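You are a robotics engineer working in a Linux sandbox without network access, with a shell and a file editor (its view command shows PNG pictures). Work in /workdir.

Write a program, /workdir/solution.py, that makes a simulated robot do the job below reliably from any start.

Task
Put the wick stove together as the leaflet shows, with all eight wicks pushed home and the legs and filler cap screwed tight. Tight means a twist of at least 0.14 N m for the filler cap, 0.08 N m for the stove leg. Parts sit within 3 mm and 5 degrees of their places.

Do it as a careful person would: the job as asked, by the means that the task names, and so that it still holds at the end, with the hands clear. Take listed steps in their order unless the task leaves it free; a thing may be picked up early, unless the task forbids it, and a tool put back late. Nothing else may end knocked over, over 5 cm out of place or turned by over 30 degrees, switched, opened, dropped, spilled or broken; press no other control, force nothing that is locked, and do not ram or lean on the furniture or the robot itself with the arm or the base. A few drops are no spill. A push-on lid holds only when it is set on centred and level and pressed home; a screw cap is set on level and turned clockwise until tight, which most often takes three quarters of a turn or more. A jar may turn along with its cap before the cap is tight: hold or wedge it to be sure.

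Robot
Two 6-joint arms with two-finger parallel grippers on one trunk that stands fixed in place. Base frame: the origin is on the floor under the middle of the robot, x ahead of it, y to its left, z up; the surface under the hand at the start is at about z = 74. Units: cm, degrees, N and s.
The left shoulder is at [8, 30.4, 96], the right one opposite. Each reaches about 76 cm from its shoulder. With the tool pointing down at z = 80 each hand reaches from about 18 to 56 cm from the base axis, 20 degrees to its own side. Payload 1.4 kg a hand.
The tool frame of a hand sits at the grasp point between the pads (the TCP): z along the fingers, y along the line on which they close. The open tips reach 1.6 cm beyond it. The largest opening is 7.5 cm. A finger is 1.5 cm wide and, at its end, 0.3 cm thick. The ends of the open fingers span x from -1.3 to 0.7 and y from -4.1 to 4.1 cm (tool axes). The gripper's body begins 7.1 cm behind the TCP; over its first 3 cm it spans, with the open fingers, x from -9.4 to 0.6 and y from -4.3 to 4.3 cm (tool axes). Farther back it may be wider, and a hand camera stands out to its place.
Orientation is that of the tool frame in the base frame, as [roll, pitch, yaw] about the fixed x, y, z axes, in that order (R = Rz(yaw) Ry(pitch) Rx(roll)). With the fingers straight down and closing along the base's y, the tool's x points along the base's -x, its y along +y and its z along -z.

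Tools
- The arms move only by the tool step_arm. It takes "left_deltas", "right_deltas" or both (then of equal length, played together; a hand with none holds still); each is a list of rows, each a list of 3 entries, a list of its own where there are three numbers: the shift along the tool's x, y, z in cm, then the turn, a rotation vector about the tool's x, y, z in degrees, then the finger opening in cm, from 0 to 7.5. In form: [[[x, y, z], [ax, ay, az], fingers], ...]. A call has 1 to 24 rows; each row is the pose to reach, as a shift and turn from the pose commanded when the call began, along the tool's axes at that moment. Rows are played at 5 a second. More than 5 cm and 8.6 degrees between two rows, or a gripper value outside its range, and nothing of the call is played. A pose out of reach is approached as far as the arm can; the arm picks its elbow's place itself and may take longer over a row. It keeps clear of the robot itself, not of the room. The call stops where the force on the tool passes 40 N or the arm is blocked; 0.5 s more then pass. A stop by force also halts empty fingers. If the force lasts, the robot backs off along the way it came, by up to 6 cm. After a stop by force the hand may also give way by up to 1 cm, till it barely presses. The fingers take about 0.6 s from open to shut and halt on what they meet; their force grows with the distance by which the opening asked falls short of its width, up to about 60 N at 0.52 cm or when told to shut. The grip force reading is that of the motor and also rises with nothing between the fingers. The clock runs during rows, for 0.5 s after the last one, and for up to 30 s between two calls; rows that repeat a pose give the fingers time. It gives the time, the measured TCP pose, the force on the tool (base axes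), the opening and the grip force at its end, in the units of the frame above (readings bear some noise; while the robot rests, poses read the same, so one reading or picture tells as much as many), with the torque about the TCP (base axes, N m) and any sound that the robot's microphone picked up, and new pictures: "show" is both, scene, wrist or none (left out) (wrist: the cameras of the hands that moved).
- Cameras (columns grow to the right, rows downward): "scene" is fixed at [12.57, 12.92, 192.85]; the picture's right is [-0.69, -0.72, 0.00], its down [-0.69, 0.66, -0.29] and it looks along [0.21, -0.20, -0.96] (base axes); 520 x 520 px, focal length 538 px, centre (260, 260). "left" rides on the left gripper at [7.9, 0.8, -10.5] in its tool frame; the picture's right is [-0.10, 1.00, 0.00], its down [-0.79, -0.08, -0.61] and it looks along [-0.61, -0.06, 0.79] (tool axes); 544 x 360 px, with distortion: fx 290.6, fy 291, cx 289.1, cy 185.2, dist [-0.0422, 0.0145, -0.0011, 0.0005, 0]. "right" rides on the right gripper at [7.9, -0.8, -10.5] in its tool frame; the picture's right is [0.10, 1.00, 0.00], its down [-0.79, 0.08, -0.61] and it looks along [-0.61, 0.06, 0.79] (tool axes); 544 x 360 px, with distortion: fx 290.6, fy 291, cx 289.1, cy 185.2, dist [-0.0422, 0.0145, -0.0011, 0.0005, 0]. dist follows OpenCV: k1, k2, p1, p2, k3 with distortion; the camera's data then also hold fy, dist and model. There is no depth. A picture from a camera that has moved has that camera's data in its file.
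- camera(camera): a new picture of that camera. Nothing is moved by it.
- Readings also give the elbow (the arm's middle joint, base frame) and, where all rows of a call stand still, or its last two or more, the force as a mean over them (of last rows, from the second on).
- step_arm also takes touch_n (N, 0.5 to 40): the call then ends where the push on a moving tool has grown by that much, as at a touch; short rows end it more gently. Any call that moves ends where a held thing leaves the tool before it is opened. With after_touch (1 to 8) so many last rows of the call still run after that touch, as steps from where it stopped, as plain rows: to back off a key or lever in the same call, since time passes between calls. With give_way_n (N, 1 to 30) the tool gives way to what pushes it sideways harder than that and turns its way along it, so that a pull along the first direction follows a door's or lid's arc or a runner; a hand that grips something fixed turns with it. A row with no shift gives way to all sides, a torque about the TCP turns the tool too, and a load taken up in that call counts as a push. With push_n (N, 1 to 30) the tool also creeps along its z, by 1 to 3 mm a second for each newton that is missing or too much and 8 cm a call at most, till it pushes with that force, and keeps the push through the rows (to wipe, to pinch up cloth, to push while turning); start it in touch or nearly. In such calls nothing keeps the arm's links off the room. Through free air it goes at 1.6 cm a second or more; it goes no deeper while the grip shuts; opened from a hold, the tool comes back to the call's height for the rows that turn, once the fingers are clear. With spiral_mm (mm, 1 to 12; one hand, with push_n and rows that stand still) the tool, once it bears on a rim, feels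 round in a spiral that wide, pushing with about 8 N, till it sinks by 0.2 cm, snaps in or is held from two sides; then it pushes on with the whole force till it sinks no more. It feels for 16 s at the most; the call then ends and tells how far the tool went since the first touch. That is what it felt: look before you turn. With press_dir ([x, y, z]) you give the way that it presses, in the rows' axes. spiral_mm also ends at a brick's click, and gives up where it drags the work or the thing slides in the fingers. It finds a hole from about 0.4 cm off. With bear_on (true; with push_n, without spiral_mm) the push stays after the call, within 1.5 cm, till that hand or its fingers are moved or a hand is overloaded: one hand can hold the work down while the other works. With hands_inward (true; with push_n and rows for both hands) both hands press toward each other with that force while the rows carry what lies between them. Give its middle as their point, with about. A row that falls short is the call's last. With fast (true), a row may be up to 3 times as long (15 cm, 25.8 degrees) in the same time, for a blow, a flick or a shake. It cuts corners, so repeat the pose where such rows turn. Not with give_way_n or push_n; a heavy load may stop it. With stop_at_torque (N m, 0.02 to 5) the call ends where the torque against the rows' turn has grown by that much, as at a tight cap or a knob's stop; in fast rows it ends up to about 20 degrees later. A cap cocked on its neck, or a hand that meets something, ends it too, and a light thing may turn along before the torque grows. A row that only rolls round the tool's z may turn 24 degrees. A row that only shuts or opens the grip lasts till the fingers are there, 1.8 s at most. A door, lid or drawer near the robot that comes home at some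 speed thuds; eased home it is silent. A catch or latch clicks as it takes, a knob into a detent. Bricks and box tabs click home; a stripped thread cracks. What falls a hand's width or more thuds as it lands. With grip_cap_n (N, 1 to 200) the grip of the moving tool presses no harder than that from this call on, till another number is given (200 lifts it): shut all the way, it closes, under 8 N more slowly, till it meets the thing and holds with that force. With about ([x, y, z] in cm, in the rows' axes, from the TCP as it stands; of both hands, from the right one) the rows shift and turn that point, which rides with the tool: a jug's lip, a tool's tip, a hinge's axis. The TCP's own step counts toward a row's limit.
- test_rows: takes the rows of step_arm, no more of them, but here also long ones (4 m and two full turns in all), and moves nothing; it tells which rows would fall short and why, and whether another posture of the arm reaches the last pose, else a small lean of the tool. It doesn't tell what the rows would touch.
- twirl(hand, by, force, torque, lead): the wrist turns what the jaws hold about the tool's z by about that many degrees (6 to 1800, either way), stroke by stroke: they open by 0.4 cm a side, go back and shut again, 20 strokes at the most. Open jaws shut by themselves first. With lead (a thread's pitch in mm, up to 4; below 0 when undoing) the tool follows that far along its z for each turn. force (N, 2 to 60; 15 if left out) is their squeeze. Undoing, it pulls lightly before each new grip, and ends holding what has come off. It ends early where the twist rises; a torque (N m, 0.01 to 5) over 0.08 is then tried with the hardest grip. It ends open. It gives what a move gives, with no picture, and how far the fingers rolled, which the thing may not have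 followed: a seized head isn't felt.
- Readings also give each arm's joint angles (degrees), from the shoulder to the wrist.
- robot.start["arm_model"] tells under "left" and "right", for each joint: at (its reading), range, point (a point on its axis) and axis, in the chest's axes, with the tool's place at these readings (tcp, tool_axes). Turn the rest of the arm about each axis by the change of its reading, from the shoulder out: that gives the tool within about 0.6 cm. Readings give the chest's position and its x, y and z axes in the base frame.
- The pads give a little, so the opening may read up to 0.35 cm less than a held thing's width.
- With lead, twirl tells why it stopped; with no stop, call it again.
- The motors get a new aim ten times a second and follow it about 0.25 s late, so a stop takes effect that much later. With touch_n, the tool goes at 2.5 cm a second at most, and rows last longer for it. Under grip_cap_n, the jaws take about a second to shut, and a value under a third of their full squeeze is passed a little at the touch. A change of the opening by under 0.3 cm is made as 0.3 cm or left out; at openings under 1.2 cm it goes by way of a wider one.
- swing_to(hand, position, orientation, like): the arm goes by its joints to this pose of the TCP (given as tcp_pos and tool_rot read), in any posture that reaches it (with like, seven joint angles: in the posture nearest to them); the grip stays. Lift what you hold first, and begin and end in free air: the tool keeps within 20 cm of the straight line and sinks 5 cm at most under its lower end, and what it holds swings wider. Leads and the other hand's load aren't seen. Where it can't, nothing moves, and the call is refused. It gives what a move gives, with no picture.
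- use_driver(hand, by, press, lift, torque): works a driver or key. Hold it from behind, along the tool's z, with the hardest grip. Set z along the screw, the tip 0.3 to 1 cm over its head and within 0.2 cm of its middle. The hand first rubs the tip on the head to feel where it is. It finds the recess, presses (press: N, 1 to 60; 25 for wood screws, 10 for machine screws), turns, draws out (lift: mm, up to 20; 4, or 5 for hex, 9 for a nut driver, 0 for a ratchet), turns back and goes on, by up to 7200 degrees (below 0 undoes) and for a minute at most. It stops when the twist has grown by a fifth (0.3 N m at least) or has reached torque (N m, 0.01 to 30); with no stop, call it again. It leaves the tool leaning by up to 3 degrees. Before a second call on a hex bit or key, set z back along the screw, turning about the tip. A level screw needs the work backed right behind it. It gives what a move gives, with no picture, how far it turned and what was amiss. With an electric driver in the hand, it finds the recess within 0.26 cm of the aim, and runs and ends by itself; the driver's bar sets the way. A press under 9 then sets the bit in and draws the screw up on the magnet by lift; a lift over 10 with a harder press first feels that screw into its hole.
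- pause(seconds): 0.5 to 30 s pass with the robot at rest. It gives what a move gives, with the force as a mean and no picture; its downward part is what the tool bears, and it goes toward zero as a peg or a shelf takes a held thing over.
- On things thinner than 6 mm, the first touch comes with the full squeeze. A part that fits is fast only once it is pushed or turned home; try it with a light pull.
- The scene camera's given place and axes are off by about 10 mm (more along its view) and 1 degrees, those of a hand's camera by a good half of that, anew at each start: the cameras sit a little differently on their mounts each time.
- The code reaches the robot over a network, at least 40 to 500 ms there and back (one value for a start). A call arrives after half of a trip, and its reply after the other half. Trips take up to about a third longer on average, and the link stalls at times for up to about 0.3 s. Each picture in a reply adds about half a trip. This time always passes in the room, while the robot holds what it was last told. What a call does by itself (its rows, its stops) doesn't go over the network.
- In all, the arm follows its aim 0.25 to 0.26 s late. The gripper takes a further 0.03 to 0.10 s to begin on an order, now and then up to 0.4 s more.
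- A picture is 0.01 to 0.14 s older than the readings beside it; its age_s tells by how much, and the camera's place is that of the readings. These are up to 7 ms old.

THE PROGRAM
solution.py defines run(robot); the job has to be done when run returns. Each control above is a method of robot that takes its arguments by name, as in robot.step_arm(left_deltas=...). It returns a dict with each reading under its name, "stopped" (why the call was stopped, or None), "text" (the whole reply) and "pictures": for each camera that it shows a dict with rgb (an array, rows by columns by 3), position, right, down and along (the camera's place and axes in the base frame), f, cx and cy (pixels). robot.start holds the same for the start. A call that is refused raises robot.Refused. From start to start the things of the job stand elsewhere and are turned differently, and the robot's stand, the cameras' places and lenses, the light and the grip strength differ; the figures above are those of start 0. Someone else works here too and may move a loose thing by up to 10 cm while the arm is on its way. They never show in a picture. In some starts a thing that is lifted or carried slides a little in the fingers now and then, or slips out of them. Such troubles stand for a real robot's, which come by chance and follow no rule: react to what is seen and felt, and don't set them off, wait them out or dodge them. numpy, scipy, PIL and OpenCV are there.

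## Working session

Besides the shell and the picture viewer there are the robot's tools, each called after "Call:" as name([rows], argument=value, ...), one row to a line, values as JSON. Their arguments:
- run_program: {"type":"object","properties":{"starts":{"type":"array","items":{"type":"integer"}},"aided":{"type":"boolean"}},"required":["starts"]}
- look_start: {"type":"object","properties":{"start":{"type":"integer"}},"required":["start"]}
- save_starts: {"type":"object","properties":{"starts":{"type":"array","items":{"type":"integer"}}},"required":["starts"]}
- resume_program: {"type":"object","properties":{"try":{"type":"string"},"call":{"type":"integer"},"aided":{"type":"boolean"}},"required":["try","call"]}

Start 0 reads:
clock: 0.0
left_tcp_pos: [31.24, 36.2, 97.9]
left_tool_rot: [179.6, -0.1, -179.8]
left_force: [0.3, 0.3, -0.4]
left_moment: [0.01, -0.03, 0.03]
left_opening: 7.5
left_grip_force: 0.0
left_joint angles: [-11.6, 6.7, 0.0, 97.7, 75.6, 90.4, -11.4]
left_elbow: [11.01, 30.99, 122.2]
right_tcp_pos: [30.64, -29.96, 97.94]
right_tool_rot: [179.8, -0.3, 180.0]
right_force: [-1.4, -0.1, 0.0]
right_moment: [0.0, 0.01, 0.02]
right_opening: 7.5
right_grip_force: 0.2
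right_joint angles: [0.0, 4.2, 0.0, 100.4, 75.7, 89.8, -0.1]
right_elbow: [9.89, -30.01, 122.32]
chest position: [-0.0, -0.02, 95.99]
chest axes: [[1.0, 0.0, 0.0], [0.0, 1.0, 0.0], [0.0, 0.0, 1.0]]
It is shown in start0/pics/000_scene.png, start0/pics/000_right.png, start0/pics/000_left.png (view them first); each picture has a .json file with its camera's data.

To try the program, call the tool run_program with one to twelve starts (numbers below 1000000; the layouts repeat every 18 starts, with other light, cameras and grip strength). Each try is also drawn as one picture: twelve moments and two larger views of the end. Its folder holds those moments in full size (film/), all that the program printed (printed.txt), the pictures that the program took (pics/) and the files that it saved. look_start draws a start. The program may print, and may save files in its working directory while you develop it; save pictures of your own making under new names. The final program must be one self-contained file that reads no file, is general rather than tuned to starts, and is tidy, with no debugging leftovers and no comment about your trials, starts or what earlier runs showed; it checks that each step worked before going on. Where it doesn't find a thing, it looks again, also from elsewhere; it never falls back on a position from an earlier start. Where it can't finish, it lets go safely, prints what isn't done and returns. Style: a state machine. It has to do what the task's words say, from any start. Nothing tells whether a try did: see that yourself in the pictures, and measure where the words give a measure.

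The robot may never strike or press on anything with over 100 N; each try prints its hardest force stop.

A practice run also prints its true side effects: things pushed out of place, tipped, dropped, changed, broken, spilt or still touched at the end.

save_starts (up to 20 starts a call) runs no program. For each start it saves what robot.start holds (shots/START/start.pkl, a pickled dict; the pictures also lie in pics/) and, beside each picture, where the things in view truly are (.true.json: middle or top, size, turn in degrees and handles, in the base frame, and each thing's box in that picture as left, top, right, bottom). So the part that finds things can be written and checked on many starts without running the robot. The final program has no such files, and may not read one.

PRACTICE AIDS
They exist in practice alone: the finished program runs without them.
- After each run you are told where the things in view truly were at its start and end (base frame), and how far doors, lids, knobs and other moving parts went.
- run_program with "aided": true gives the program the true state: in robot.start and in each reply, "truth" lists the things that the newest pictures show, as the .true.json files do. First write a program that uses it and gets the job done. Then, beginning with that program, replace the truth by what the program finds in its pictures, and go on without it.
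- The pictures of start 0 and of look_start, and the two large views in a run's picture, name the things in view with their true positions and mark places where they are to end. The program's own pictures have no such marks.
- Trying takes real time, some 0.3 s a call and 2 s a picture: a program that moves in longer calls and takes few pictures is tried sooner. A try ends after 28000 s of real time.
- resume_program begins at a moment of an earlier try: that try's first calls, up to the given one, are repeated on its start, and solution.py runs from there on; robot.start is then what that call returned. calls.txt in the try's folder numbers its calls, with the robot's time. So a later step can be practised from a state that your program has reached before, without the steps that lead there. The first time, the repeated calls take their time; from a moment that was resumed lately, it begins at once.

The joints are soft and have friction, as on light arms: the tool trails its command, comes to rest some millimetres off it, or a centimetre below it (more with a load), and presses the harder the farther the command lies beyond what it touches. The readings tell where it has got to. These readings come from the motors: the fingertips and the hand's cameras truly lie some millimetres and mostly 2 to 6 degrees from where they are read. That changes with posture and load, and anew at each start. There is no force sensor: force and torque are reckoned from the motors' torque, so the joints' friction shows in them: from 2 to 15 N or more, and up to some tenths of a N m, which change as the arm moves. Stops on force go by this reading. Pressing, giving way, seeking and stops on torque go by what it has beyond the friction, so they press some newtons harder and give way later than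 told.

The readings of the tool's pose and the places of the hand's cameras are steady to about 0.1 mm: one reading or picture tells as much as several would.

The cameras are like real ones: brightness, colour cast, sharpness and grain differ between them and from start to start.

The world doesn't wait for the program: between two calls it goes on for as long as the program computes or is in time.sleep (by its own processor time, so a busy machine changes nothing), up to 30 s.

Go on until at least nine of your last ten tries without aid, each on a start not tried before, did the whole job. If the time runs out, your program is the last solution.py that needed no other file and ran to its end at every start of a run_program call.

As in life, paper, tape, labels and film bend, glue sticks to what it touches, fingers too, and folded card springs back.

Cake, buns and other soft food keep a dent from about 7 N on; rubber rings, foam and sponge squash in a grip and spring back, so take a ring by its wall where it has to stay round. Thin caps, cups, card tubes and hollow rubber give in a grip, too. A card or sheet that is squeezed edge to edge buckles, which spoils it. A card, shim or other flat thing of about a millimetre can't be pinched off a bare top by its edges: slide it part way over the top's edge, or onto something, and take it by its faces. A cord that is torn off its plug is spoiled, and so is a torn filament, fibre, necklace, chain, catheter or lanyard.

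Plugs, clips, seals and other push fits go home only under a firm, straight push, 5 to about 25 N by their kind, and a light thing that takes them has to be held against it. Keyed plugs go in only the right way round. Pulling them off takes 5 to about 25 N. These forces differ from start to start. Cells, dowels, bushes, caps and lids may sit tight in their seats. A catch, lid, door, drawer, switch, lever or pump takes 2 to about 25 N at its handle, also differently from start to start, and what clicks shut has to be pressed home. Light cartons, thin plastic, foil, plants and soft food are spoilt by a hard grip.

```bash
cd /workdir; ls -laR . | head -50; cat start0/pics/*.json; nproc; free -g; python3 -c "import cv2, scipy, numpy; print(cv2.__version__, scipy.__version__, numpy.__version__)"
```

```text
.:
total 16
drwxr-xr-x  4 agent agent 4096 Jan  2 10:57 .
drwxr-xr-x 22 root  root  4096 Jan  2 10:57 ..
drwxr-xr-x  2 agent agent 4096 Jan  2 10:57 pics
drwxr-xr-x  3 agent agent 4096 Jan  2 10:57 start0

./pics:
total 8
drwxr-xr-x 2 agent agent 4096 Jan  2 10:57 .
drwxr-xr-x 4 agent agent 4096 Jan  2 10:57 ..

./start0:
total 12
drwxr-xr-x 3 agent agent 4096 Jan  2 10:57 .
drwxr-xr-x 4 agent agent 4096 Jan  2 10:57 ..
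drwxr-xr-x 2 agent agent 4096 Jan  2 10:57 pics

./start0/pics:
total 956
drwxr-xr-x 2 agent agent   4096 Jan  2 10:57 .
drwxr-xr-x 3 agent agent   4096 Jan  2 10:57 ..
-rw-r--r-- 1 agent agent    276 Jan  1  1970 000_left.json
-rw-r--r-- 1 agent agent 265998 Jan  1  1970 000_left.png
-rw-r--r-- 1 agent agent    274 Jan  1  1970 000_right.json
-rw-r--r-- 1 agent agent 253579 Jan  1  1970 000_right.png
-rw-r--r-- 1 agent agent    197 Jan  1  1970 000_scene.json
-rw-r--r-- 1 agent agent 435387 Jan  1  1970 000_scene.png
{"position": [23.34, 36.84, 108.43], "right": [0.0952, 0.9955, 0.0077], "down": [0.7894, -0.0801, 0.6088], "along": [0.6066, -0.0519, -0.7933], "f": 290.6, "cx": 289.1, "cy": 185.2, "fy": 291.0, "dist": [-0.0422, 0.0145, -0.0011, 0.0005, 0], "model": "radial", "age_s": 0.031}{"position": [22.81, -30.82, 108.37], "right": [-0.0981, 0.9952, 0.005], "down": [0.7905, 0.0748, 0.6079], "along": [0.6046, 0.0636, -0.794], "f": 290.6, "cx": 289.1, "cy": 185.2, "fy": 291.0, "dist": [-0.0422, 0.0145, -0.0011, 0.0005, 0], "model": "radial", "age_s": 0.032}{"position": [12.57, 12.92, 192.85], "right": [-0.6903, -0.7235, 0.0], "down": [-0.6914, 0.6597, -0.2946], "along": [0.2131, -0.2033, -0.9556], "f": 537.8, "cx": 260.0, "cy": 260.0, "age_s": 0.032}2
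               total        used        free      shared  buff/cache   available
Mem:               3           0           3           0           0           3
Swap:              0           0           0
4.12.0 1.16.1 2.3.5
```

View /workdir/start0/pics/000_scene.png

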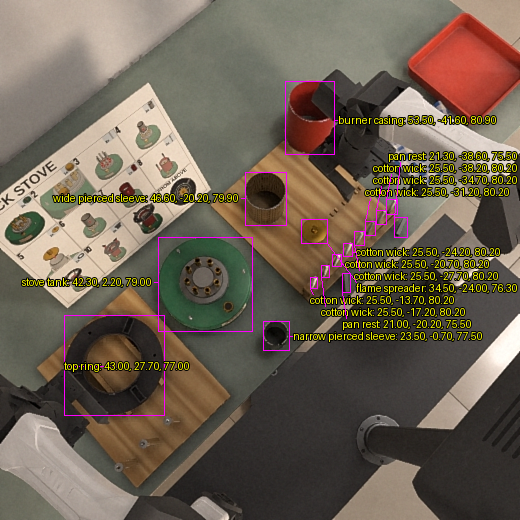

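View /workdir/start0/pics/000_right.png

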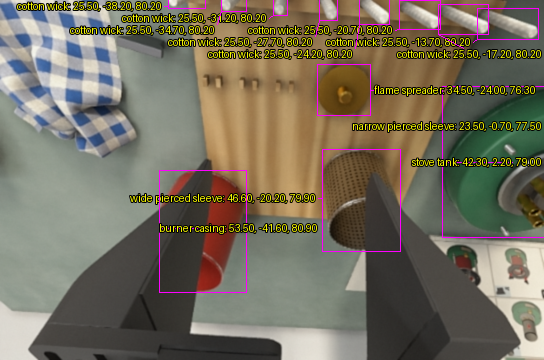

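View /workdir/start0/pics/000_left.png

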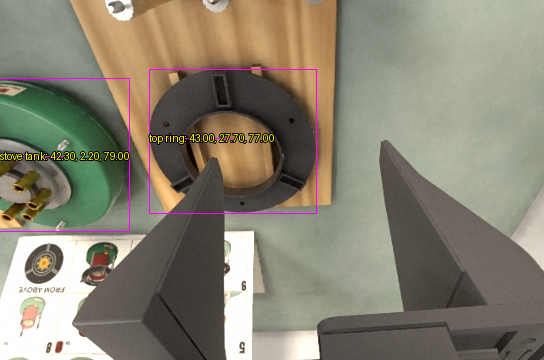

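Call:
save_starts(starts=[0,1,2,3,4,5,6,7,8,9,10,11,12,13,14,15,16,17])

```text
shots/0: start.pkl, pics/000_scene.true.json, pics/000_right.true.json, pics/000_left.true.json
shots/1: start.pkl, pics/000_scene.true.json, pics/000_right.true.json, pics/000_left.true.json
shots/2: start.pkl, pics/000_scene.true.json, pics/000_right.true.json, pics/000_left.true.json
shots/3: start.pkl, pics/000_scene.true.json, pics/000_right.true.json, pics/000_left.true.json
shots/4: start.pkl, pics/000_scene.true.json, pics/000_right.true.json, pics/000_left.true.json
shots/5: start.pkl, pics/000_scene.true.json, pics/000_right.true.json, pics/000_left.true.json
shots/6: start.pkl, pics/000_scene.true.json, pics/000_right.true.json, pics/000_left.true.json
shots/7: start.pkl, pics/000_scene.true.json, pics/000_right.true.json, pics/000_left.true.json
shots/8: start.pkl, pics/000_scene.true.json, pics/000_right.true.json, pics/000_left.true.json
shots/9: start.pkl, pics/000_scene.true.json, pics/000_right.true.json, pics/000_left.true.json
shots/10: start.pkl, pics/000_scene.true.json, pics/000_right.true.json, pics/000_left.true.json
shots/11: start.pkl, pics/000_scene.true.json, pics/000_right.true.json, pics/000_left.true.json
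shots/12: start.pkl, pics/000_scene.true.json, pics/000_right.true.json, pics/000_left.true.json
shots/13: start.pkl, pics/000_scene.true.json, pics/000_right.true.json, pics/000_left.true.json
shots/14: start.pkl, pics/000_scene.true.json, pics/000_right.true.json, pics/000_left.true.json
shots/15: start.pkl, pics/000_scene.true.json, pics/000_right.true.json, pics/000_left.true.json
shots/16: start.pkl, pics/000_scene.true.json, pics/000_right.true.json, pics/000_left.true.json
shots/17: start.pkl, pics/000_scene.true.json, pics/000_right.true.json, pics/000_left.true.json
```

Call:
look_start(start=1)

```text
clock: 0.0
left_tcp_pos: [29.34, 40.96, 98.13]
left_tool_rot: [179.5, 0.1, -179.7]
left_force: [0.3, 0.2, 0.1]
left_moment: [0.02, 0.02, 0.01]
left_opening: 7.49
left_grip_force: 0.1
left_joint angles: [-21.3, 5.5, 0.0, 98.5, 75.7, 90.4, -21.1]
left_elbow: [10.19, 31.6, 122.3]
right_tcp_pos: [31.45, -23.91, 98.16]
right_tool_rot: [179.8, 0.1, -179.8]
right_force: [-1.0, -0.7, 0.3]
right_moment: [0.01, 0.01, 0.03]
right_opening: 7.49
right_grip_force: 0.0
right_joint angles: [11.5, 6.9, 0.0, 96.9, 76.1, 89.8, 11.3]
right_elbow: [11.1, -29.0, 122.19]
chest position: [0.01, -0.01, 96.0]
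chest axes: [[1.0, 0.0004, 0.0], [-0.0004, 1.0, 0.0], [0.0, 0.0, 1.0]]
pictures: runs/002_start1/pics/000_scene.png, runs/002_start1/pics/000_right.png, runs/002_start1/pics/000_left.png
```

```bash
cd /workdir; ls -R shots/0 runs; cat shots/0/pics/000_scene.true.json; python3 -c "
import pickle
d=pickle.load(open('shots/0/start.pkl','rb'))
for k,v in d.items():
    if k!='pictures': print(k, repr(v))
for k,v in d['pictures'].items(): print(k,{a:(b if a!='rgb' else b.shape) for a,b in v.items()})
"
```

```text
runs:
002_start1

runs/002_start1:
pics

runs/002_start1/pics:
000_left.json
000_left.png
000_right.json
000_right.png
000_scene.json
000_scene.png

shots/0:
pics
start.pkl

shots/0/pics:
000_left.json
000_left.png
000_left.true.json
000_right.json
000_right.png
000_right.true.json
000_scene.json
000_scene.png
000_scene.true.json
{"time_s": 0.0, "things": [{"name": "stove tank", "centre": [42.3, 2.2, 79.0], "size": [20.0, 20.0, 10.0], "yaw": -92.0, "tilt": 0, "foot_top_z": [74.0, 84.0], "box": [158, 237, 252, 331]}, {"name": "cotton wick", "centre": [25.5, -13.7, 80.2], "size": [0.8, 0.8, 10.4], "yaw": -90.0, "tilt": 0, "foot_top_z": [75.0, 85.4], "box": [310, 277, 317, 288]}, {"name": "cotton wick", "centre": [25.5, -17.2, 80.2], "size": [0.8, 0.8, 10.4], "yaw": -90.0, "tilt": 0, "foot_top_z": [75.0, 85.4], "box": [321, 265, 329, 277]}, {"name": "cotton wick", "centre": [25.5, -20.7, 80.2], "size": [0.8, 0.8, 10.4], "yaw": -90.0, "tilt": 0, "foot_top_z": [75.0, 85.4], "box": [332, 254, 341, 266]}, {"name": "cotton wick", "centre": [25.5, -24.2, 80.2], "size": [0.8, 0.8, 10.4], "yaw": -90.0, "tilt": 0, "foot_top_z": [75.0, 85.4], "box": [343, 243, 352, 256]}, {"name": "cotton wick", "centre": [25.5, -27.7, 80.2], "size": [0.8, 0.8, 10.4], "yaw": -90.0, "tilt": 0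, "foot_top_z": [75.0, 85.4], "box": [354, 231, 364, 245]}, {"name": "cotton wick", "centre": [25.5, -31.2, 80.2], "size": [0.8, 0.8, 10.4], "yaw": -90.0, "tilt": 0, "foot_top_z": [75.0, 85.4], "box": [365, 221, 375, 235]}, {"name": "cotton wick", "centre": [25.5, -34.7, 80.2], "size": [0.8, 0.8, 10.4], "yaw": -90.0, "tilt": 0, "foot_top_z": [75.0, 85.4], "box": [376, 210, 386, 224]}, {"name": "cotton wick", "centre": [25.5, -38.2, 80.2], "size": [0.8, 0.8, 10.4], "yaw": -90.0, "tilt": 0, "foot_top_z": [75.0, 85.4], "box": [386, 199, 397, 214]}, {"name": "narrow pierced sleeve", "centre": [23.5, -0.7, 77.5], "size": [5.3, 5.3, 7.0], "yaw": 111.0, "tilt": 0, "foot_top_z": [74.0, 81.0], "box": [263, 321, 289, 350]}, {"name": "flame spreader", "centre": [34.5, -24.0, 76.3], "size": [5.8, 5.8, 2.6], "yaw": -90.0, "tilt": 0, "foot_top_z": [75.0, 77.6], "box": [301, 219, 327, 243]}, {"name": "wide pierced sleeve", "centre": [46.6, -20.2, 79.9], "size": [8.7, 8.7, 9.8], "yaw": -171.0, "tilt": 0, "foot_top_z": [75.0, 84.8], "box": [245, 172, 286, 225]}, {"name": "burner casing", "centre": [53.5, -41.6, 80.9], "size": [11.2, 11.2, 12.5], "yaw": -56.0, "tilt": 7, "foot_top_z": [73.9, 87.8], "box": [285, 81, 334, 154]}, {"name": "top ring", "centre": [43.0, 27.7, 77.0], "size": [20.8, 20.8, 1.6], "yaw": -93.0, "tilt": 0, "foot_top_z": [76.2, 77.8], "box": [64, 315, 164, 415]}, {"name": "pan rest", "centre": [21.0, -20.2, 75.5], "size": [4.4, 0.9, 3.0], "yaw": -42.0, "tilt": 0, "foot_top_z": [74.0, 77.0], "box": [342, 273, 350, 292]}, {"name": "pan rest", "centre": [21.3, -38.6, 75.5], "size": [4.4, 0.9, 3.0], "yaw": -71.0, "tilt": 0, "foot_top_z": [74.0, 77.0], "box": [394, 217, 407, 237]}]}stopped None
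text 'clock: 0.0\nleft_tcp_pos: [31.24, 36.2, 97.9]\nleft_tool_rot: [179.6, -0.1, -179.8]\nleft_force: [0.3, 0.3, -0.4]\nleft_moment: [0.01, -0.03, 0.03]\nleft_opening: 7.5\nleft_grip_force: 0.0\nleft_joint angles: [-11.6, 6.7, 0.0, 97.7, 75.6, 90.4, -11.4]\nleft_elbow: [11.01, 30.99, 122.2]\nright_tcp_pos: [30.64, -29.96, 97.94]\nright_tool_rot: [179.8, -0.3, 180.0]\nright_force: [-1.4, -0.1, 0.0]\nright_moment: [0.0, 0.01, 0.02]\nright_opening: 7.5\nright_grip_force: 0.2\nright_joint angles: [0.0, 4.2, 0.0, 100.4, 75.7, 89.8, -0.1]\nright_elbow: [9.89, -30.01, 122.32]\nchest position: [-0.0, -0.02, 95.99]\nchest axes: [[1.0, 0.0, 0.0], [0.0, 1.0, 0.0], [0.0, 0.0, 1.0]]'
clock 0.0
left_tcp_pos [31.24, 36.2, 97.9]
left_tool_rot [179.6, -0.1, -179.8]
left_force [0.3, 0.3, -0.4]
left_moment [0.01, -0.03, 0.03]
left_opening 7.5
left_grip_force 0.0
left_joint angles [-11.6, 6.7, 0.0, 97.7, 75.6, 90.4, -11.4]
left_elbow [11.01, 30.99, 122.2]
right_tcp_pos [30.64, -29.96, 97.94]
right_tool_rot [179.8, -0.3, 180.0]
right_force [-1.4, -0.1, 0.0]
right_moment [0.0, 0.01, 0.02]
right_opening 7.5
right_grip_force 0.2
right_joint angles [0.0, 4.2, 0.0, 100.4, 75.7, 89.8, -0.1]
right_elbow [9.89, -30.01, 122.32]
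chest position [-0.0, -0.02, 95.99]
chest axes [[1.0, 0.0, 0.0], [0.0, 1.0, 0.0], [0.0, 0.0, 1.0]]
arm_model {'left': {'at': [-11.59, 6.68, 0.0, 97.74, 75.62, 90.44, -11.44], 'range': [[-148.0, 173.0], [-88.0, 118.0], [0.0, 0.0], [2.0, 175.0], [-88.0, 88.0], [2.0, 178.0], [-118.0, 118.0]], 'point': [[6.0, 30.0, -4.09], [7.96, 30.4, 0.0], [7.96, 30.4, 0.0], [10.97, 31.02, 26.22], [35.68, 36.09, 25.93], [39.54, 36.88, 18.52], [35.66, 36.11, 15.0]], 'axis': [[0.0, 0.0, -1.0], [-0.2009, 0.9796, 0.0], [0.0, 0.0, 0.0], [-0.2009, 0.9796, 0.0], [-0.2009, 0.9796, 0.0], [0.9796, 0.2009, -0.0009], [0.0024, -0.0073, 1.0]], 'slides': [False, False, False, False, False, False, False], 'tcp': [31.23, 36.2, 1.91], 'tool_axes': [[-1.0, -0.0026, 0.0024], [-0.0026, 1.0, 0.0073], [-0.0024, 0.0073, -1.0]]}, 'right': {'at': [-0.04, 4.21, 0.0, 100.39, 75.68, 89.78, -0.08], 'range': [[-148.0, 173.0], [-88.0, 118.0], [0.0, 0.0], [2.0, 175.0], [-88.0, 88.0], [2.0, 178.0], [-118.0, 118.0]], 'point': [[6.0, -30.0, -4.09], [8.0, -30.0, 0.0], [8.0, -30.0, 0.0], [9.94, -30.0, 26.33], [35.16, -30.02, 25.96], [39.07, -30.02, 18.54], [35.11, -30.01, 15.03]], 'axis': [[0.0, 0.0, 1.0], [0.0006, 1.0, 0.0], [0.0, 0.0, 0.0], [0.0006, 1.0, 0.0], [0.0006, 1.0, 0.0], [-1.0, 0.0006, 0.0049], [-0.0049, 0.0038, -1.0]], 'slides': [False, False, False, False, False, False, False], 'tcp': [30.64, -29.96, 1.95], 'tool_axes': [[-1.0, -0.0007, 0.0049], [-0.0007, 1.0, 0.0038], [-0.0049, 0.0038, -1.0]]}}
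scene {'position': array([ 12.57,  12.92, 192.85]), 'right': array([-0.6903, -0.7235,  0.    ]), 'down': array([-0.6914,  0.6597, -0.2946]), 'along': array([ 0.2131, -0.2033, -0.9556]), 'f': 537.8, 'cx': 260.0, 'cy': 260.0, 'age_s': 0.032, 'rgb': (520, 520, 3)}
right {'position': array([ 22.81, -30.82, 108.37]), 'right': array([-0.0981,  0.9952,  0.005 ]), 'down': array([0.7905, 0.0748, 0.6079]), 'along': array([ 0.6046,  0.0636, -0.794 ]), 'f': 290.6, 'cx': 289.1, 'cy': 185.2, 'fy': 291.0, 'dist': array([-0.0422,  0.0145, -0.0011,  0.0005,  0.    ]), 'model': 'radial', 'age_s': 0.032, 'rgb': (360, 544, 3)}
left {'position': array([ 23.34,  36.84, 108.43]), 'right': array([0.0952, 0.9955, 0.0077]), 'down': array([ 0.7894, -0.0801,  0.6088]), 'along': array([ 0.6066, -0.0519, -0.7933]), 'f': 290.6, 'cx': 289.1, 'cy': 185.2, 'fy': 291.0, 'dist': array([-0.0422,  0.0145, -0.0011,  0.0005,  0.    ]), 'model': 'radial', 'age_s': 0.031, 'rgb': (360, 544, 3)}
```

View /workdir/runs/002_start1/pics/000_scene.png

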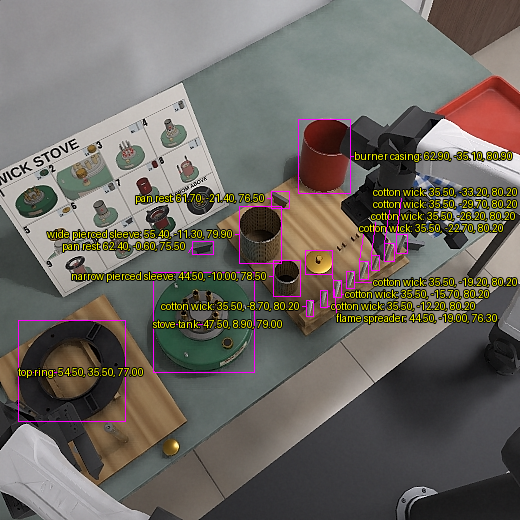

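```bash
cd /workdir; mkdir -p dev; cat > dev/summ.py <<'E'
import json,glob,pickle
for s in range(18):
    seen={}
    for c in ['scene','left','right']:
        for t in json.load(open(f'shots/{s}/pics/000_{c}.true.json'))['things']:
            seen[(t['name'],tuple(t['centre']))]=t
    d=pickle.load(open(f'shots/{s}/start.pkl','rb'))
    print('== start',s, d['left_tcp_pos'], d['right_tcp_pos'], d['pictures']['scene']['position'], d['pictures']['scene']['f'])
    w=[t for t in seen.values() if t['name']=='cotton wick']
    print('   wicks',len(w),[t['centre'] for t in w][:1],[t['centre'] for t in w][-1:], w[0]['size'], w[0]['yaw'])
    for t in seen.values():
        if t['name']!='cotton wick': print('  ',{k:v for k,v in t.items() if k!='box'}.values().__repr__()[12:])
E
python3 dev/summ.py
```

```text
== start 0 [31.24, 36.2, 97.9] [30.64, -29.96, 97.94] [ 12.57  12.92 192.85] 537.8
   wicks 8 [[25.5, -13.7, 80.2]] [[25.5, -38.2, 80.2]] [0.8, 0.8, 10.4] -90.0
   ['stove tank', [42.3, 2.2, 79.0], [20.0, 20.0, 10.0], -92.0, 0, [74.0, 84.0]])
   ['narrow pierced sleeve', [23.5, -0.7, 77.5], [5.3, 5.3, 7.0], 111.0, 0, [74.0, 81.0]])
   ['flame spreader', [34.5, -24.0, 76.3], [5.8, 5.8, 2.6], -90.0, 0, [75.0, 77.6]])
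   ['wide pierced sleeve', [46.6, -20.2, 79.9], [8.7, 8.7, 9.8], -171.0, 0, [75.0, 84.8]])
   ['burner casing', [53.5, -41.6, 80.9], [11.2, 11.2, 12.5], -56.0, 7, [73.9, 87.8]])
   ['top ring', [43.0, 27.7, 77.0], [20.8, 20.8, 1.6], -93.0, 0, [76.2, 77.8]])
   ['pan rest', [21.0, -20.2, 75.5], [4.4, 0.9, 3.0], -42.0, 0, [74.0, 77.0]])
   ['pan rest', [21.3, -38.6, 75.5], [4.4, 0.9, 3.0], -71.0, 0, [74.0, 77.0]])
== start 1 [29.34, 40.96, 98.13] [31.45, -23.91, 98.16] [  8.24  22.79 183.46] 561.0
   wicks 8 [[35.5, -8.7, 80.2]] [[35.5, -33.2, 80.2]] [0.8, 0.8, 10.4] -90.0
   ['stove tank', [47.5, 8.9, 79.0], [20.0, 20.0, 10.0], -85.0, 0, [74.0, 84.0]])
   ['narrow pierced sleeve', [44.5, -10.0, 78.5], [5.3, 5.3, 7.0], -90.0, 0, [75.0, 82.0]])
   ['flame spreader', [44.5, -19.0, 76.3], [5.8, 5.8, 2.6], -90.0, 0, [75.0, 77.6]])
   ['wide pierced sleeve', [55.4, -11.3, 79.9], [8.7, 8.7, 9.8], 148.0, 0, [75.0, 84.8]])
   ['burner casing', [62.9, -35.1, 80.9], [11.2, 11.2, 12.5], -132.0, 8, [73.8, 88.1]])
   ['top ring', [54.5, 35.5, 77.0], [20.8, 20.8, 1.6], -90.0, 0, [76.2, 77.8]])
   ['pan rest', [62.4, -0.6, 75.5], [4.4, 0.9, 3.0], 69.0, 0, [74.0, 77.0]])
   ['pan rest', [61.7, -21.4, 76.5], [4.4, 0.9, 3.0], 19.0, 0, [75.0, 78.0]])
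== start 2 [29.52, 40.54, 97.83] [30.48, -25.11, 98.16] [  9.8    5.4  183.45] 486.0
   wicks 8 [[30.1, -10.7, 80.2]] [[30.6, -35.1, 80.2]] [0.8, 0.8, 10.4] -89.0
   ['stove tank', [39.8, 8.9, 79.0], [20.0, 20.0, 10.0], -99.0, 0, [74.0, 84.0]])
   ['narrow pierced sleeve', [35.6, -12.2, 78.5], [5.3, 5.3, 7.0], -62.0, 0, [75.0, 82.0]])
   ['flame spreader', [39.3, -20.7, 76.3], [5.8, 5.8, 2.6], -89.0, 0, [75.0, 77.6]])
   ['wide pierced sleeve', [50.4, -15.0, 79.9], [8.7, 8.7, 9.8], 100.0, 0, [75.0, 84.8]])
   ['burner casing', [53.5, -29.4, 81.2], [11.2, 11.2, 12.5], -89.0, 0, [75.0, 87.5]])
   ['top ring', [49.5, 35.5, 77.0], [20.8, 20.8, 1.6], -90.0, 0, [76.2, 77.8]])
   ['pan rest', [26.5, -11.7, 75.5], [4.4, 0.9, 3.0], -65.0, 0, [74.0, 77.0]])
   ['pan rest', [62.9, -21.4, 74.4], [4.4, 0.9, 3.0], -80.0, 90, [74.0, 74.9]])
== start 3 [29.64, 40.08, 97.93] [29.89, -25.77, 98.15] [ 20.81   9.57 188.11] 553.4
   wicks 8 [[35.5, -13.8, 80.2]] [[35.5, -38.3, 80.2]] [0.8, 0.8, 10.4] -90.0
   ['stove tank', [48.8, 4.1, 79.0], [20.0, 20.0, 10.0], -89.0, 0, [74.0, 84.0]])
   ['narrow pierced sleeve', [44.1, -11.7, 78.5], [5.3, 5.3, 7.0], -105.0, 0, [75.0, 82.0]])
   ['flame spreader', [44.5, -24.0, 76.3], [5.8, 5.8, 2.6], -90.0, 0, [75.0, 77.6]])
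   ['wide pierced sleeve', [58.0, -17.5, 79.9], [8.7, 8.7, 9.8], -90.0, 0, [75.0, 84.8]])
   ['burner casing', [56.7, -39.1, 81.2], [11.2, 11.2, 12.5], -40.0, 0, [75.0, 87.5]])
   ['top ring', [52.6, 29.7, 77.0], [20.8, 20.8, 1.6], -92.0, 0, [76.2, 77.8]])
   ['pan rest', [34.9, -42.7, 75.5], [4.4, 0.9, 3.0], 148.0, 0, [74.0, 77.0]])
   ['pan rest', [35.9, -6.9, 74.4], [4.4, 0.9, 3.0], -129.0, 90, [74.0, 74.9]])
== start 4 [30.32, 13.96, 98.19] [36.16, -21.0, 98.19] [  9.98  29.45 187.49] 459.5
   wicks 8 [[25.5, -3.7, 80.2]] [[25.5, -28.2, 80.2]] [0.8, 0.8, 10.4] -90.0
   ['stove tank', [41.7, 13.3, 79.0], [20.0, 20.0, 10.0], -86.0, 0, [74.0, 84.0]])
   ['narrow pierced sleeve', [31.7, -3.6, 78.5], [5.3, 5.3, 7.0], -117.0, 0, [75.0, 82.0]])
   ['flame spreader', [34.5, -14.0, 76.3], [5.8, 5.8, 2.6], -90.0, 0, [75.0, 77.6]])
   ['wide pierced sleeve', [51.3, -11.0, 79.9], [8.7, 8.7, 9.8], 86.0, 0, [75.0, 84.8]])
   ['burner casing', [57.0, -28.4, 80.9], [11.2, 11.2, 12.5], 122.0, 7, [73.8, 87.9]])
   ['top ring', [42.7, 41.8, 77.0], [20.8, 20.8, 1.6], -92.0, 0, [76.2, 77.8]])
   ['pan rest', [35.9, -33.8, 75.5], [4.4, 0.9, 3.0], -12.0, 0, [74.0, 77.0]])
   ['pan rest', [21.1, -19.8, 75.5], [4.4, 0.9, 3.0], 14.0, 0, [74.0, 77.0]])
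== start 5 [29.09, 16.3, 101.74] [31.51, -11.04, 98.17] [ -0.67  37.9  218.56] 714.3
   wicks 8 [[30.5, 1.3, 80.2]] [[30.5, -23.2, 80.2]] [0.8, 0.8, 10.4] -90.0
   ['stove tank', [40.9, 19.4, 79.0], [20.0, 20.0, 10.0], -87.0, 0, [74.0, 84.0]])
   ['narrow pierced sleeve', [37.1, 3.4, 78.5], [5.3, 5.3, 7.0], -72.0, 0, [75.0, 82.0]])
   ['flame spreader', [39.5, -9.0, 76.3], [5.8, 5.8, 2.6], -90.0, 0, [75.0, 77.6]])
   ['wide pierced sleeve', [50.7, -6.8, 79.9], [8.7, 8.7, 9.8], -8.0, 0, [75.0, 84.8]])
   ['burner casing', [57.5, -23.1, 81.1], [11.2, 11.2, 12.5], 178.0, 10, [73.6, 88.6]])
   ['top ring', [49.5, 45.5, 77.0], [20.8, 20.8, 1.6], -90.0, 0, [76.2, 77.8]])
   ['pan rest', [26.1, -7.7, 75.5], [4.4, 0.9, 3.0], -30.0, 0, [74.0, 77.0]])
   ['pan rest', [60.4, -10.5, 76.5], [4.4, 0.9, 3.0], -29.0, 0, [75.0, 78.0]])
== start 6 [31.6, 10.96, 98.16] [32.03, -23.03, 98.18] [ 11.31  13.39 188.5 ] 546.5
   wicks 8 [[35.5, -8.7, 80.2]] [[35.5, -33.2, 80.2]] [0.8, 0.8, 10.4] -90.0
   ['stove tank', [45.9, 8.7, 79.0], [20.0, 20.0, 10.0], -82.0, 0, [74.0, 84.0]])
   ['narrow pierced sleeve', [53.5, -7.5, 78.5], [5.3, 5.3, 7.0], -177.0, 0, [75.0, 82.0]])
   ['flame spreader', [44.5, -19.0, 76.3], [5.8, 5.8, 2.6], -90.0, 0, [75.0, 77.6]])
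   ['wide pierced sleeve', [55.7, -18.1, 79.9], [8.7, 8.7, 9.8], 9.0, 0, [75.0, 84.8]])
   ['burner casing', [62.3, -35.2, 81.0], [11.2, 11.2, 12.5], 36.0, 8, [73.9, 88.1]])
   ['top ring', [53.0, 35.6, 77.0], [20.8, 20.8, 1.6], -90.0, 0, [76.2, 77.8]])
   ['pan rest', [49.3, -37.8, 75.5], [4.4, 0.9, 3.0], 67.0, 0, [74.0, 77.0]])
   ['pan rest', [31.7, -32.3, 75.5], [4.4, 0.9, 3.0], -114.0, 0, [74.0, 77.0]])
== start 7 [31.97, 9.87, 98.17] [28.68, -17.11, 101.48] [ -20.98 -114.48  195.2 ] 714.3
   wicks 8 [[35.5, -8.8, 80.2]] [[35.5, -33.3, 80.2]] [0.8, 0.8, 10.4] -90.0
   ['stove tank', [49.2, 9.1, 79.0], [20.0, 20.0, 10.0], -83.0, 0, [74.0, 84.0]])
   ['narrow pierced sleeve', [47.2, -7.4, 78.5], [5.3, 5.3, 7.0], 8.0, 0, [75.0, 82.0]])
   ['flame spreader', [44.5, -19.0, 76.3], [5.8, 5.8, 2.6], -90.0, 0, [75.0, 77.6]])
   ['wide pierced sleeve', [58.7, -18.8, 79.9], [8.7, 8.7, 9.8], -167.0, 0, [75.0, 84.8]])
   ['burner casing', [59.1, -32.7, 81.2], [11.2, 11.2, 12.5], 177.0, 0, [75.0, 87.5]])
   ['top ring', [53.6, 35.8, 77.0], [20.8, 20.8, 1.6], -88.0, 0, [76.2, 77.8]])
   ['pan rest', [45.8, -37.9, 75.5], [4.4, 0.9, 3.0], -81.0, 0, [74.0, 77.0]])
   ['pan rest', [37.3, -39.1, 75.5], [4.4, 0.9, 3.0], -173.0, 0, [74.0, 77.0]])
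== start 8 [29.46, 15.86, 98.17] [26.55, -6.54, 98.18] [ 13.59  30.85 183.35] 480.9
   wicks 8 [[25.5, 1.2, 80.2]] [[25.5, -23.3, 80.2]] [0.8, 0.8, 10.4] -90.0
   ['stove tank', [41.9, 20.8, 79.0], [20.0, 20.0, 10.0], -91.0, 0, [74.0, 84.0]])
   ['narrow pierced sleeve', [23.5, 12.7, 77.5], [5.3, 5.3, 7.0], 177.0, 0, [74.0, 81.0]])
   ['flame spreader', [34.5, -9.0, 76.3], [5.8, 5.8, 2.6], -90.0, 0, [75.0, 77.6]])
   ['wide pierced sleeve', [50.6, -9.7, 79.9], [8.7, 8.7, 9.8], 14.0, 0, [75.0, 84.8]])
   ['burner casing', [48.4, -23.5, 81.2], [11.2, 11.2, 12.5], -164.0, 0, [75.0, 87.5]])
   ['top ring', [44.5, 45.5, 77.0], [20.8, 20.8, 1.6], -90.0, 0, [76.2, 77.8]])
   ['pan rest', [28.5, -20.5, 76.5], [4.4, 0.9, 3.0], -87.0, 0, [75.0, 78.0]])
   ['pan rest', [32.8, -30.7, 75.5], [4.4, 0.9, 3.0], -7.0, 0, [74.0, 77.0]])
== start 9 [27.34, 0.1, 98.2] [31.15, -39.45, 98.13] [ 15.65  18.85 181.43] 505.8
   wicks 8 [[35.5, -18.8, 80.2]] [[35.5, -43.3, 80.2]] [0.8, 0.8, 10.4] -90.0
   ['stove tank', [47.7, -2.9, 79.0], [20.0, 20.0, 10.0], -88.0, 0, [74.0, 84.0]])
   ['narrow pierced sleeve', [44.5, -20.0, 78.5], [5.3, 5.3, 7.0], -90.0, 0, [75.0, 82.0]])
   ['flame spreader', [44.5, -29.0, 76.3], [5.8, 5.8, 2.6], -90.0, 0, [75.0, 77.6]])
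   ['wide pierced sleeve', [53.7, -24.3, 79.9], [8.7, 8.7, 9.8], 178.0, 0, [75.0, 84.8]])
   ['burner casing', [63.3, -39.5, 81.2], [11.2, 11.2, 12.5], 131.0, 0, [75.0, 87.5]])
   ['top ring', [53.2, 27.5, 77.0], [20.8, 20.8, 1.6], -88.0, 0, [76.2, 77.8]])
   ['pan rest', [46.1, -48.8, 75.5], [4.4, 0.9, 3.0], -89.0, 0, [74.0, 77.0]])
   ['pan rest', [29.9, -37.5, 75.5], [4.4, 0.9, 3.0], 96.0, 0, [74.0, 77.0]])
== start 10 [26.87, 4.73, 98.2] [30.79, -29.98, 98.16] [ 16.3   22.4  184.69] 513.4
   wicks 8 [[25.5, -8.8, 80.2]] [[25.5, -33.3, 80.2]] [0.8, 0.8, 10.4] -90.0
   ['stove tank', [39.8, 8.5, 79.0], [20.0, 20.0, 10.0], -95.0, 0, [74.0, 84.0]])
   ['narrow pierced sleeve', [30.2, -11.5, 78.5], [5.3, 5.3, 7.0], -171.0, 0, [75.0, 82.0]])
   ['flame spreader', [34.5, -19.0, 76.3], [5.8, 5.8, 2.6], -90.0, 0, [75.0, 77.6]])
   ['wide pierced sleeve', [51.1, -15.8, 79.9], [8.7, 8.7, 9.8], 77.0, 0, [75.0, 84.8]])
   ['burner casing', [37.0, -32.2, 81.2], [11.2, 11.2, 12.5], -77.0, 0, [75.0, 87.5]])
   ['top ring', [43.7, 36.4, 77.0], [20.8, 20.8, 1.6], -92.0, 0, [76.2, 77.8]])
   ['pan rest', [24.4, -1.3, 75.5], [4.4, 0.9, 3.0], 5.0, 0, [74.0, 77.0]])
   ['pan rest', [20.3, -31.3, 75.5], [4.4, 0.9, 3.0], 71.0, 0, [74.0, 77.0]])
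== start 11 [28.59, 43.01, 98.15] [23.26, -49.07, 98.06] [ 28.61 -11.84 187.22] 436.0
   wicks 8 [[40.5, -8.7, 80.2]] [[40.5, -33.2, 80.2]] [0.8, 0.8, 10.4] -90.0
   ['stove tank', [53.5, 8.0, 79.0], [20.0, 20.0, 10.0], -90.0, 0, [74.0, 84.0]])
   ['narrow pierced sleeve', [53.6, -7.0, 78.5], [5.3, 5.3, 7.0], -73.0, 0, [75.0, 82.0]])
   ['flame spreader', [49.5, -19.0, 76.3], [5.8, 5.8, 2.6], -90.0, 0, [75.0, 77.6]])
   ['wide pierced sleeve', [73.8, -20.5, 79.5], [8.7, 8.7, 9.8], 54.0, 9, [73.7, 85.3]])
   ['burner casing', [61.5, -38.1, 80.9], [11.2, 11.2, 12.5], -175.0, 8, [73.9, 88.0]])
   ['top ring', [59.5, 35.5, 77.0], [20.8, 20.8, 1.6], -90.0, 0, [76.2, 77.8]])
   ['pan rest', [52.0, -38.9, 75.5], [4.4, 0.9, 3.0], -73.0, 0, [74.0, 77.0]])
   ['pan rest', [60.6, -25.1, 76.5], [4.4, 0.9, 3.0], 69.0, 0, [75.0, 78.0]])
== start 12 [29.81, 40.37, 98.01] [21.06, -51.03, 98.17] [ 28.14 -26.21 189.47] 541.2
   wicks 8 [[45.5, -13.8, 80.2]] [[45.5, -38.3, 80.2]] [0.8, 0.8, 10.4] -90.0
   ['stove tank', [59.0, 2.0, 79.0], [20.0, 20.0, 10.0], -87.0, 0, [74.0, 84.0]])
   ['narrow pierced sleeve', [43.3, 2.5, 77.5], [5.3, 5.3, 7.0], 104.0, 0, [74.0, 81.0]])
   ['flame spreader', [54.5, -24.0, 76.3], [5.8, 5.8, 2.6], -90.0, 0, [75.0, 77.6]])
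   ['wide pierced sleeve', [68.0, -17.5, 79.9], [8.7, 8.7, 9.8], -90.0, 0, [75.0, 84.8]])
   ['burner casing', [69.5, -30.4, 81.2], [11.2, 11.2, 12.5], -84.0, 0, [75.0, 87.5]])
   ['top ring', [62.2, 30.0, 77.0], [20.8, 20.8, 1.6], -89.0, 0, [76.2, 77.8]])
   ['pan rest', [73.0, -40.2, 76.5], [4.4, 0.9, 3.0], 110.0, 0, [75.0, 78.0]])
   ['pan rest', [46.9, -46.2, 75.5], [4.4, 0.9, 3.0], -165.0, 0, [74.0, 77.0]])
== start 13 [27.52, 43.9, 97.85] [29.74, -15.15, 98.18] [ -1.42  38.85 214.69] 694.3
   wicks 8 [[30.5, -3.7, 80.2]] [[30.5, -28.2, 80.2]] [0.8, 0.8, 10.4] -90.0
   ['stove tank', [45.0, 13.0, 79.0], [20.0, 20.0, 10.0], -89.0, 0, [74.0, 84.0]])
   ['narrow pierced sleeve', [38.0, -2.4, 78.5], [5.3, 5.3, 7.0], 61.0, 0, [75.0, 82.0]])
   ['flame spreader', [39.5, -14.0, 76.3], [5.8, 5.8, 2.6], -90.0, 0, [75.0, 77.6]])
   ['wide pierced sleeve', [48.8, -11.9, 79.9], [8.7, 8.7, 9.8], 0.0, 0, [75.0, 84.8]])
   ['burner casing', [45.6, -28.6, 81.2], [11.2, 11.2, 12.5], -145.0, 0, [75.0, 87.5]])
   ['top ring', [49.4, 39.6, 77.0], [20.8, 20.8, 1.6], -90.0, 0, [76.2, 77.8]])
   ['pan rest', [26.6, -21.4, 75.5], [4.4, 0.9, 3.0], 89.0, 0, [74.0, 77.0]])
   ['pan rest', [26.0, -12.1, 74.4], [4.4, 0.9, 3.0], -63.0, 90, [74.0, 74.9]])
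== start 14 [26.62, 45.18, 102.52] [31.29, -11.87, 98.15] [  9.61  26.46 180.73] 529.3
   wicks 8 [[30.5, -3.7, 80.2]] [[30.5, -28.2, 80.2]] [0.8, 0.8, 10.4] -90.0
   ['stove tank', [45.4, 14.9, 79.0], [20.0, 20.0, 10.0], -88.0, 0, [74.0, 84.0]])
   ['narrow pierced sleeve', [31.9, -33.2, 77.5], [5.3, 5.3, 7.0], -10.0, 0, [74.0, 81.0]])
   ['flame spreader', [39.5, -14.0, 76.3], [5.8, 5.8, 2.6], -90.0, 0, [75.0, 77.6]])
   ['wide pierced sleeve', [44.7, -3.9, 79.9], [8.7, 8.7, 9.8], 12.0, 0, [75.0, 84.8]])
   ['burner casing', [51.9, -23.8, 81.2], [11.2, 11.2, 12.5], -174.0, 0, [75.0, 87.5]])
   ['top ring', [47.2, 42.4, 77.0], [20.8, 20.8, 1.6], -93.0, 0, [76.2, 77.8]])
   ['pan rest', [49.8, -33.1, 75.5], [4.4, 0.9, 3.0], -13.0, 0, [74.0, 77.0]])
   ['pan rest', [41.5, -22.8, 76.5], [4.4, 0.9, 3.0], -53.0, 0, [75.0, 78.0]])
== start 15 [26.2, 45.61, 98.11] [29.38, -15.93, 98.18] [ -4.48  10.76 214.64] 687.2
   wicks 8 [[35.5, 1.3, 80.2]] [[35.5, -23.2, 80.2]] [0.8, 0.8, 10.4] -90.0
   ['stove tank', [44.7, 17.7, 79.0], [20.0, 20.0, 10.0], -91.0, 0, [74.0, 84.0]])
   ['narrow pierced sleeve', [47.5, -0.1, 78.5], [5.3, 5.3, 7.0], -131.0, 0, [75.0, 82.0]])
   ['flame spreader', [44.5, -9.0, 76.3], [5.8, 5.8, 2.6], -90.0, 0, [75.0, 77.6]])
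   ['wide pierced sleeve', [60.4, -8.0, 79.9], [8.7, 8.7, 9.8], 67.0, 0, [75.0, 84.8]])
   ['burner casing', [57.6, -22.9, 81.2], [11.2, 11.2, 12.5], 104.0, 0, [75.0, 87.5]])
   ['top ring', [53.6, 45.9, 77.0], [20.8, 20.8, 1.6], -86.0, 0, [76.2, 77.8]])
   ['pan rest', [31.0, -27.4, 75.5], [4.4, 0.9, 3.0], -141.0, 0, [74.0, 77.0]])
   ['pan rest', [30.9, -7.9, 75.5], [4.4, 0.9, 3.0], 59.0, 0, [74.0, 77.0]])
== start 16 [26.1, 8.15, 102.72] [30.82, -30.09, 102.72] [ 15.44   1.06 183.12] 493.5
   wicks 8 [[25.5, -8.7, 80.2]] [[25.5, -33.2, 80.2]] [0.8, 0.8, 10.4] -90.0
   ['stove tank', [38.0, 10.9, 79.0], [20.0, 20.0, 10.0], -90.0, 0, [74.0, 84.0]])
   ['narrow pierced sleeve', [34.5, -10.0, 78.5], [5.3, 5.3, 7.0], -90.0, 0, [75.0, 82.0]])
   ['flame spreader', [34.5, -19.0, 76.3], [5.8, 5.8, 2.6], -90.0, 0, [75.0, 77.6]])
   ['wide pierced sleeve', [44.3, -8.3, 79.9], [8.7, 8.7, 9.8], 10.0, 0, [75.0, 84.8]])
   ['burner casing', [47.9, -24.0, 81.2], [11.2, 11.2, 12.5], -119.0, 0, [75.0, 87.5]])
   ['top ring', [44.5, 35.5, 77.0], [20.8, 20.8, 1.6], -90.0, 0, [76.2, 77.8]])
   ['pan rest', [30.7, -39.3, 75.5], [4.4, 0.9, 3.0], -126.0, 0, [74.0, 77.0]])
   ['pan rest', [39.6, -38.4, 75.5], [4.4, 0.9, 3.0], -61.0, 0, [74.0, 77.0]])
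== start 17 [30.76, 13.1, 98.19] [29.65, -15.33, 98.2] [ 22.28  21.35 191.68] 529.1
   wicks 8 [[35.5, -3.7, 80.2]] [[35.5, -28.2, 80.2]] [0.8, 0.8, 10.4] -90.0
   ['stove tank', [50.0, 13.6, 79.0], [20.0, 20.0, 10.0], -81.0, 0, [74.0, 84.0]])
   ['narrow pierced sleeve', [44.5, -5.0, 78.5], [5.3, 5.3, 7.0], -90.0, 0, [75.0, 82.0]])
   ['flame spreader', [44.5, -14.0, 76.3], [5.8, 5.8, 2.6], -90.0, 0, [75.0, 77.6]])
   ['wide pierced sleeve', [58.0, -7.5, 79.9], [8.7, 8.7, 9.8], -90.0, 0, [75.0, 84.8]])
   ['burner casing', [63.0, -21.5, 81.2], [11.2, 11.2, 12.5], 161.0, 0, [75.0, 87.5]])
   ['top ring', [54.5, 41.2, 77.0], [20.8, 20.8, 1.6], -91.0, 0, [76.2, 77.8]])
   ['pan rest', [30.7, 6.6, 75.5], [4.4, 0.9, 3.0], -143.0, 0, [74.0, 77.0]])
   ['pan rest', [63.3, -33.0, 74.4], [4.4, 0.9, 3.0], -163.0, 90, [74.0, 74.9]])
```

```bash
cd /workdir; cat > dev/mont.py <<'E'
import sys
from PIL import Image
def mont(files,cols,out,scale=1.0):
    ims=[Image.open(f).convert('RGB') for f in files]
    w=max(i.width for i in ims);h=max(i.height for i in ims)
    rows=(len(ims)+cols-1)//cols
    M=Image.new('RGB',(w*cols,h*rows))
    for k,i in enumerate(ims): M.paste(i,((k%cols)*w,(k//cols)*h))
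    if scale!=1: M=M.resize((int(M.width*scale),int(M.height*scale)),Image.LANCZOS)
    M.save(out)
if __name__=='__main__':
    mont(sys.argv[4:],int(sys.argv[2]),sys.argv[1],float(sys.argv[3]))
E
python3 dev/mont.py /tmp/m0.png 3 1 shots/{0,1,2,3,4,5}/pics/000_scene.png
python3 dev/mont.py /tmp/m1.png 3 1 shots/{6,7,8,9,10,11}/pics/000_scene.png
python3 dev/mont.py /tmp/m2.png 3 1 shots/{12,13,14,15,16,17}/pics/000_scene.png
```

```text
(no output)
```

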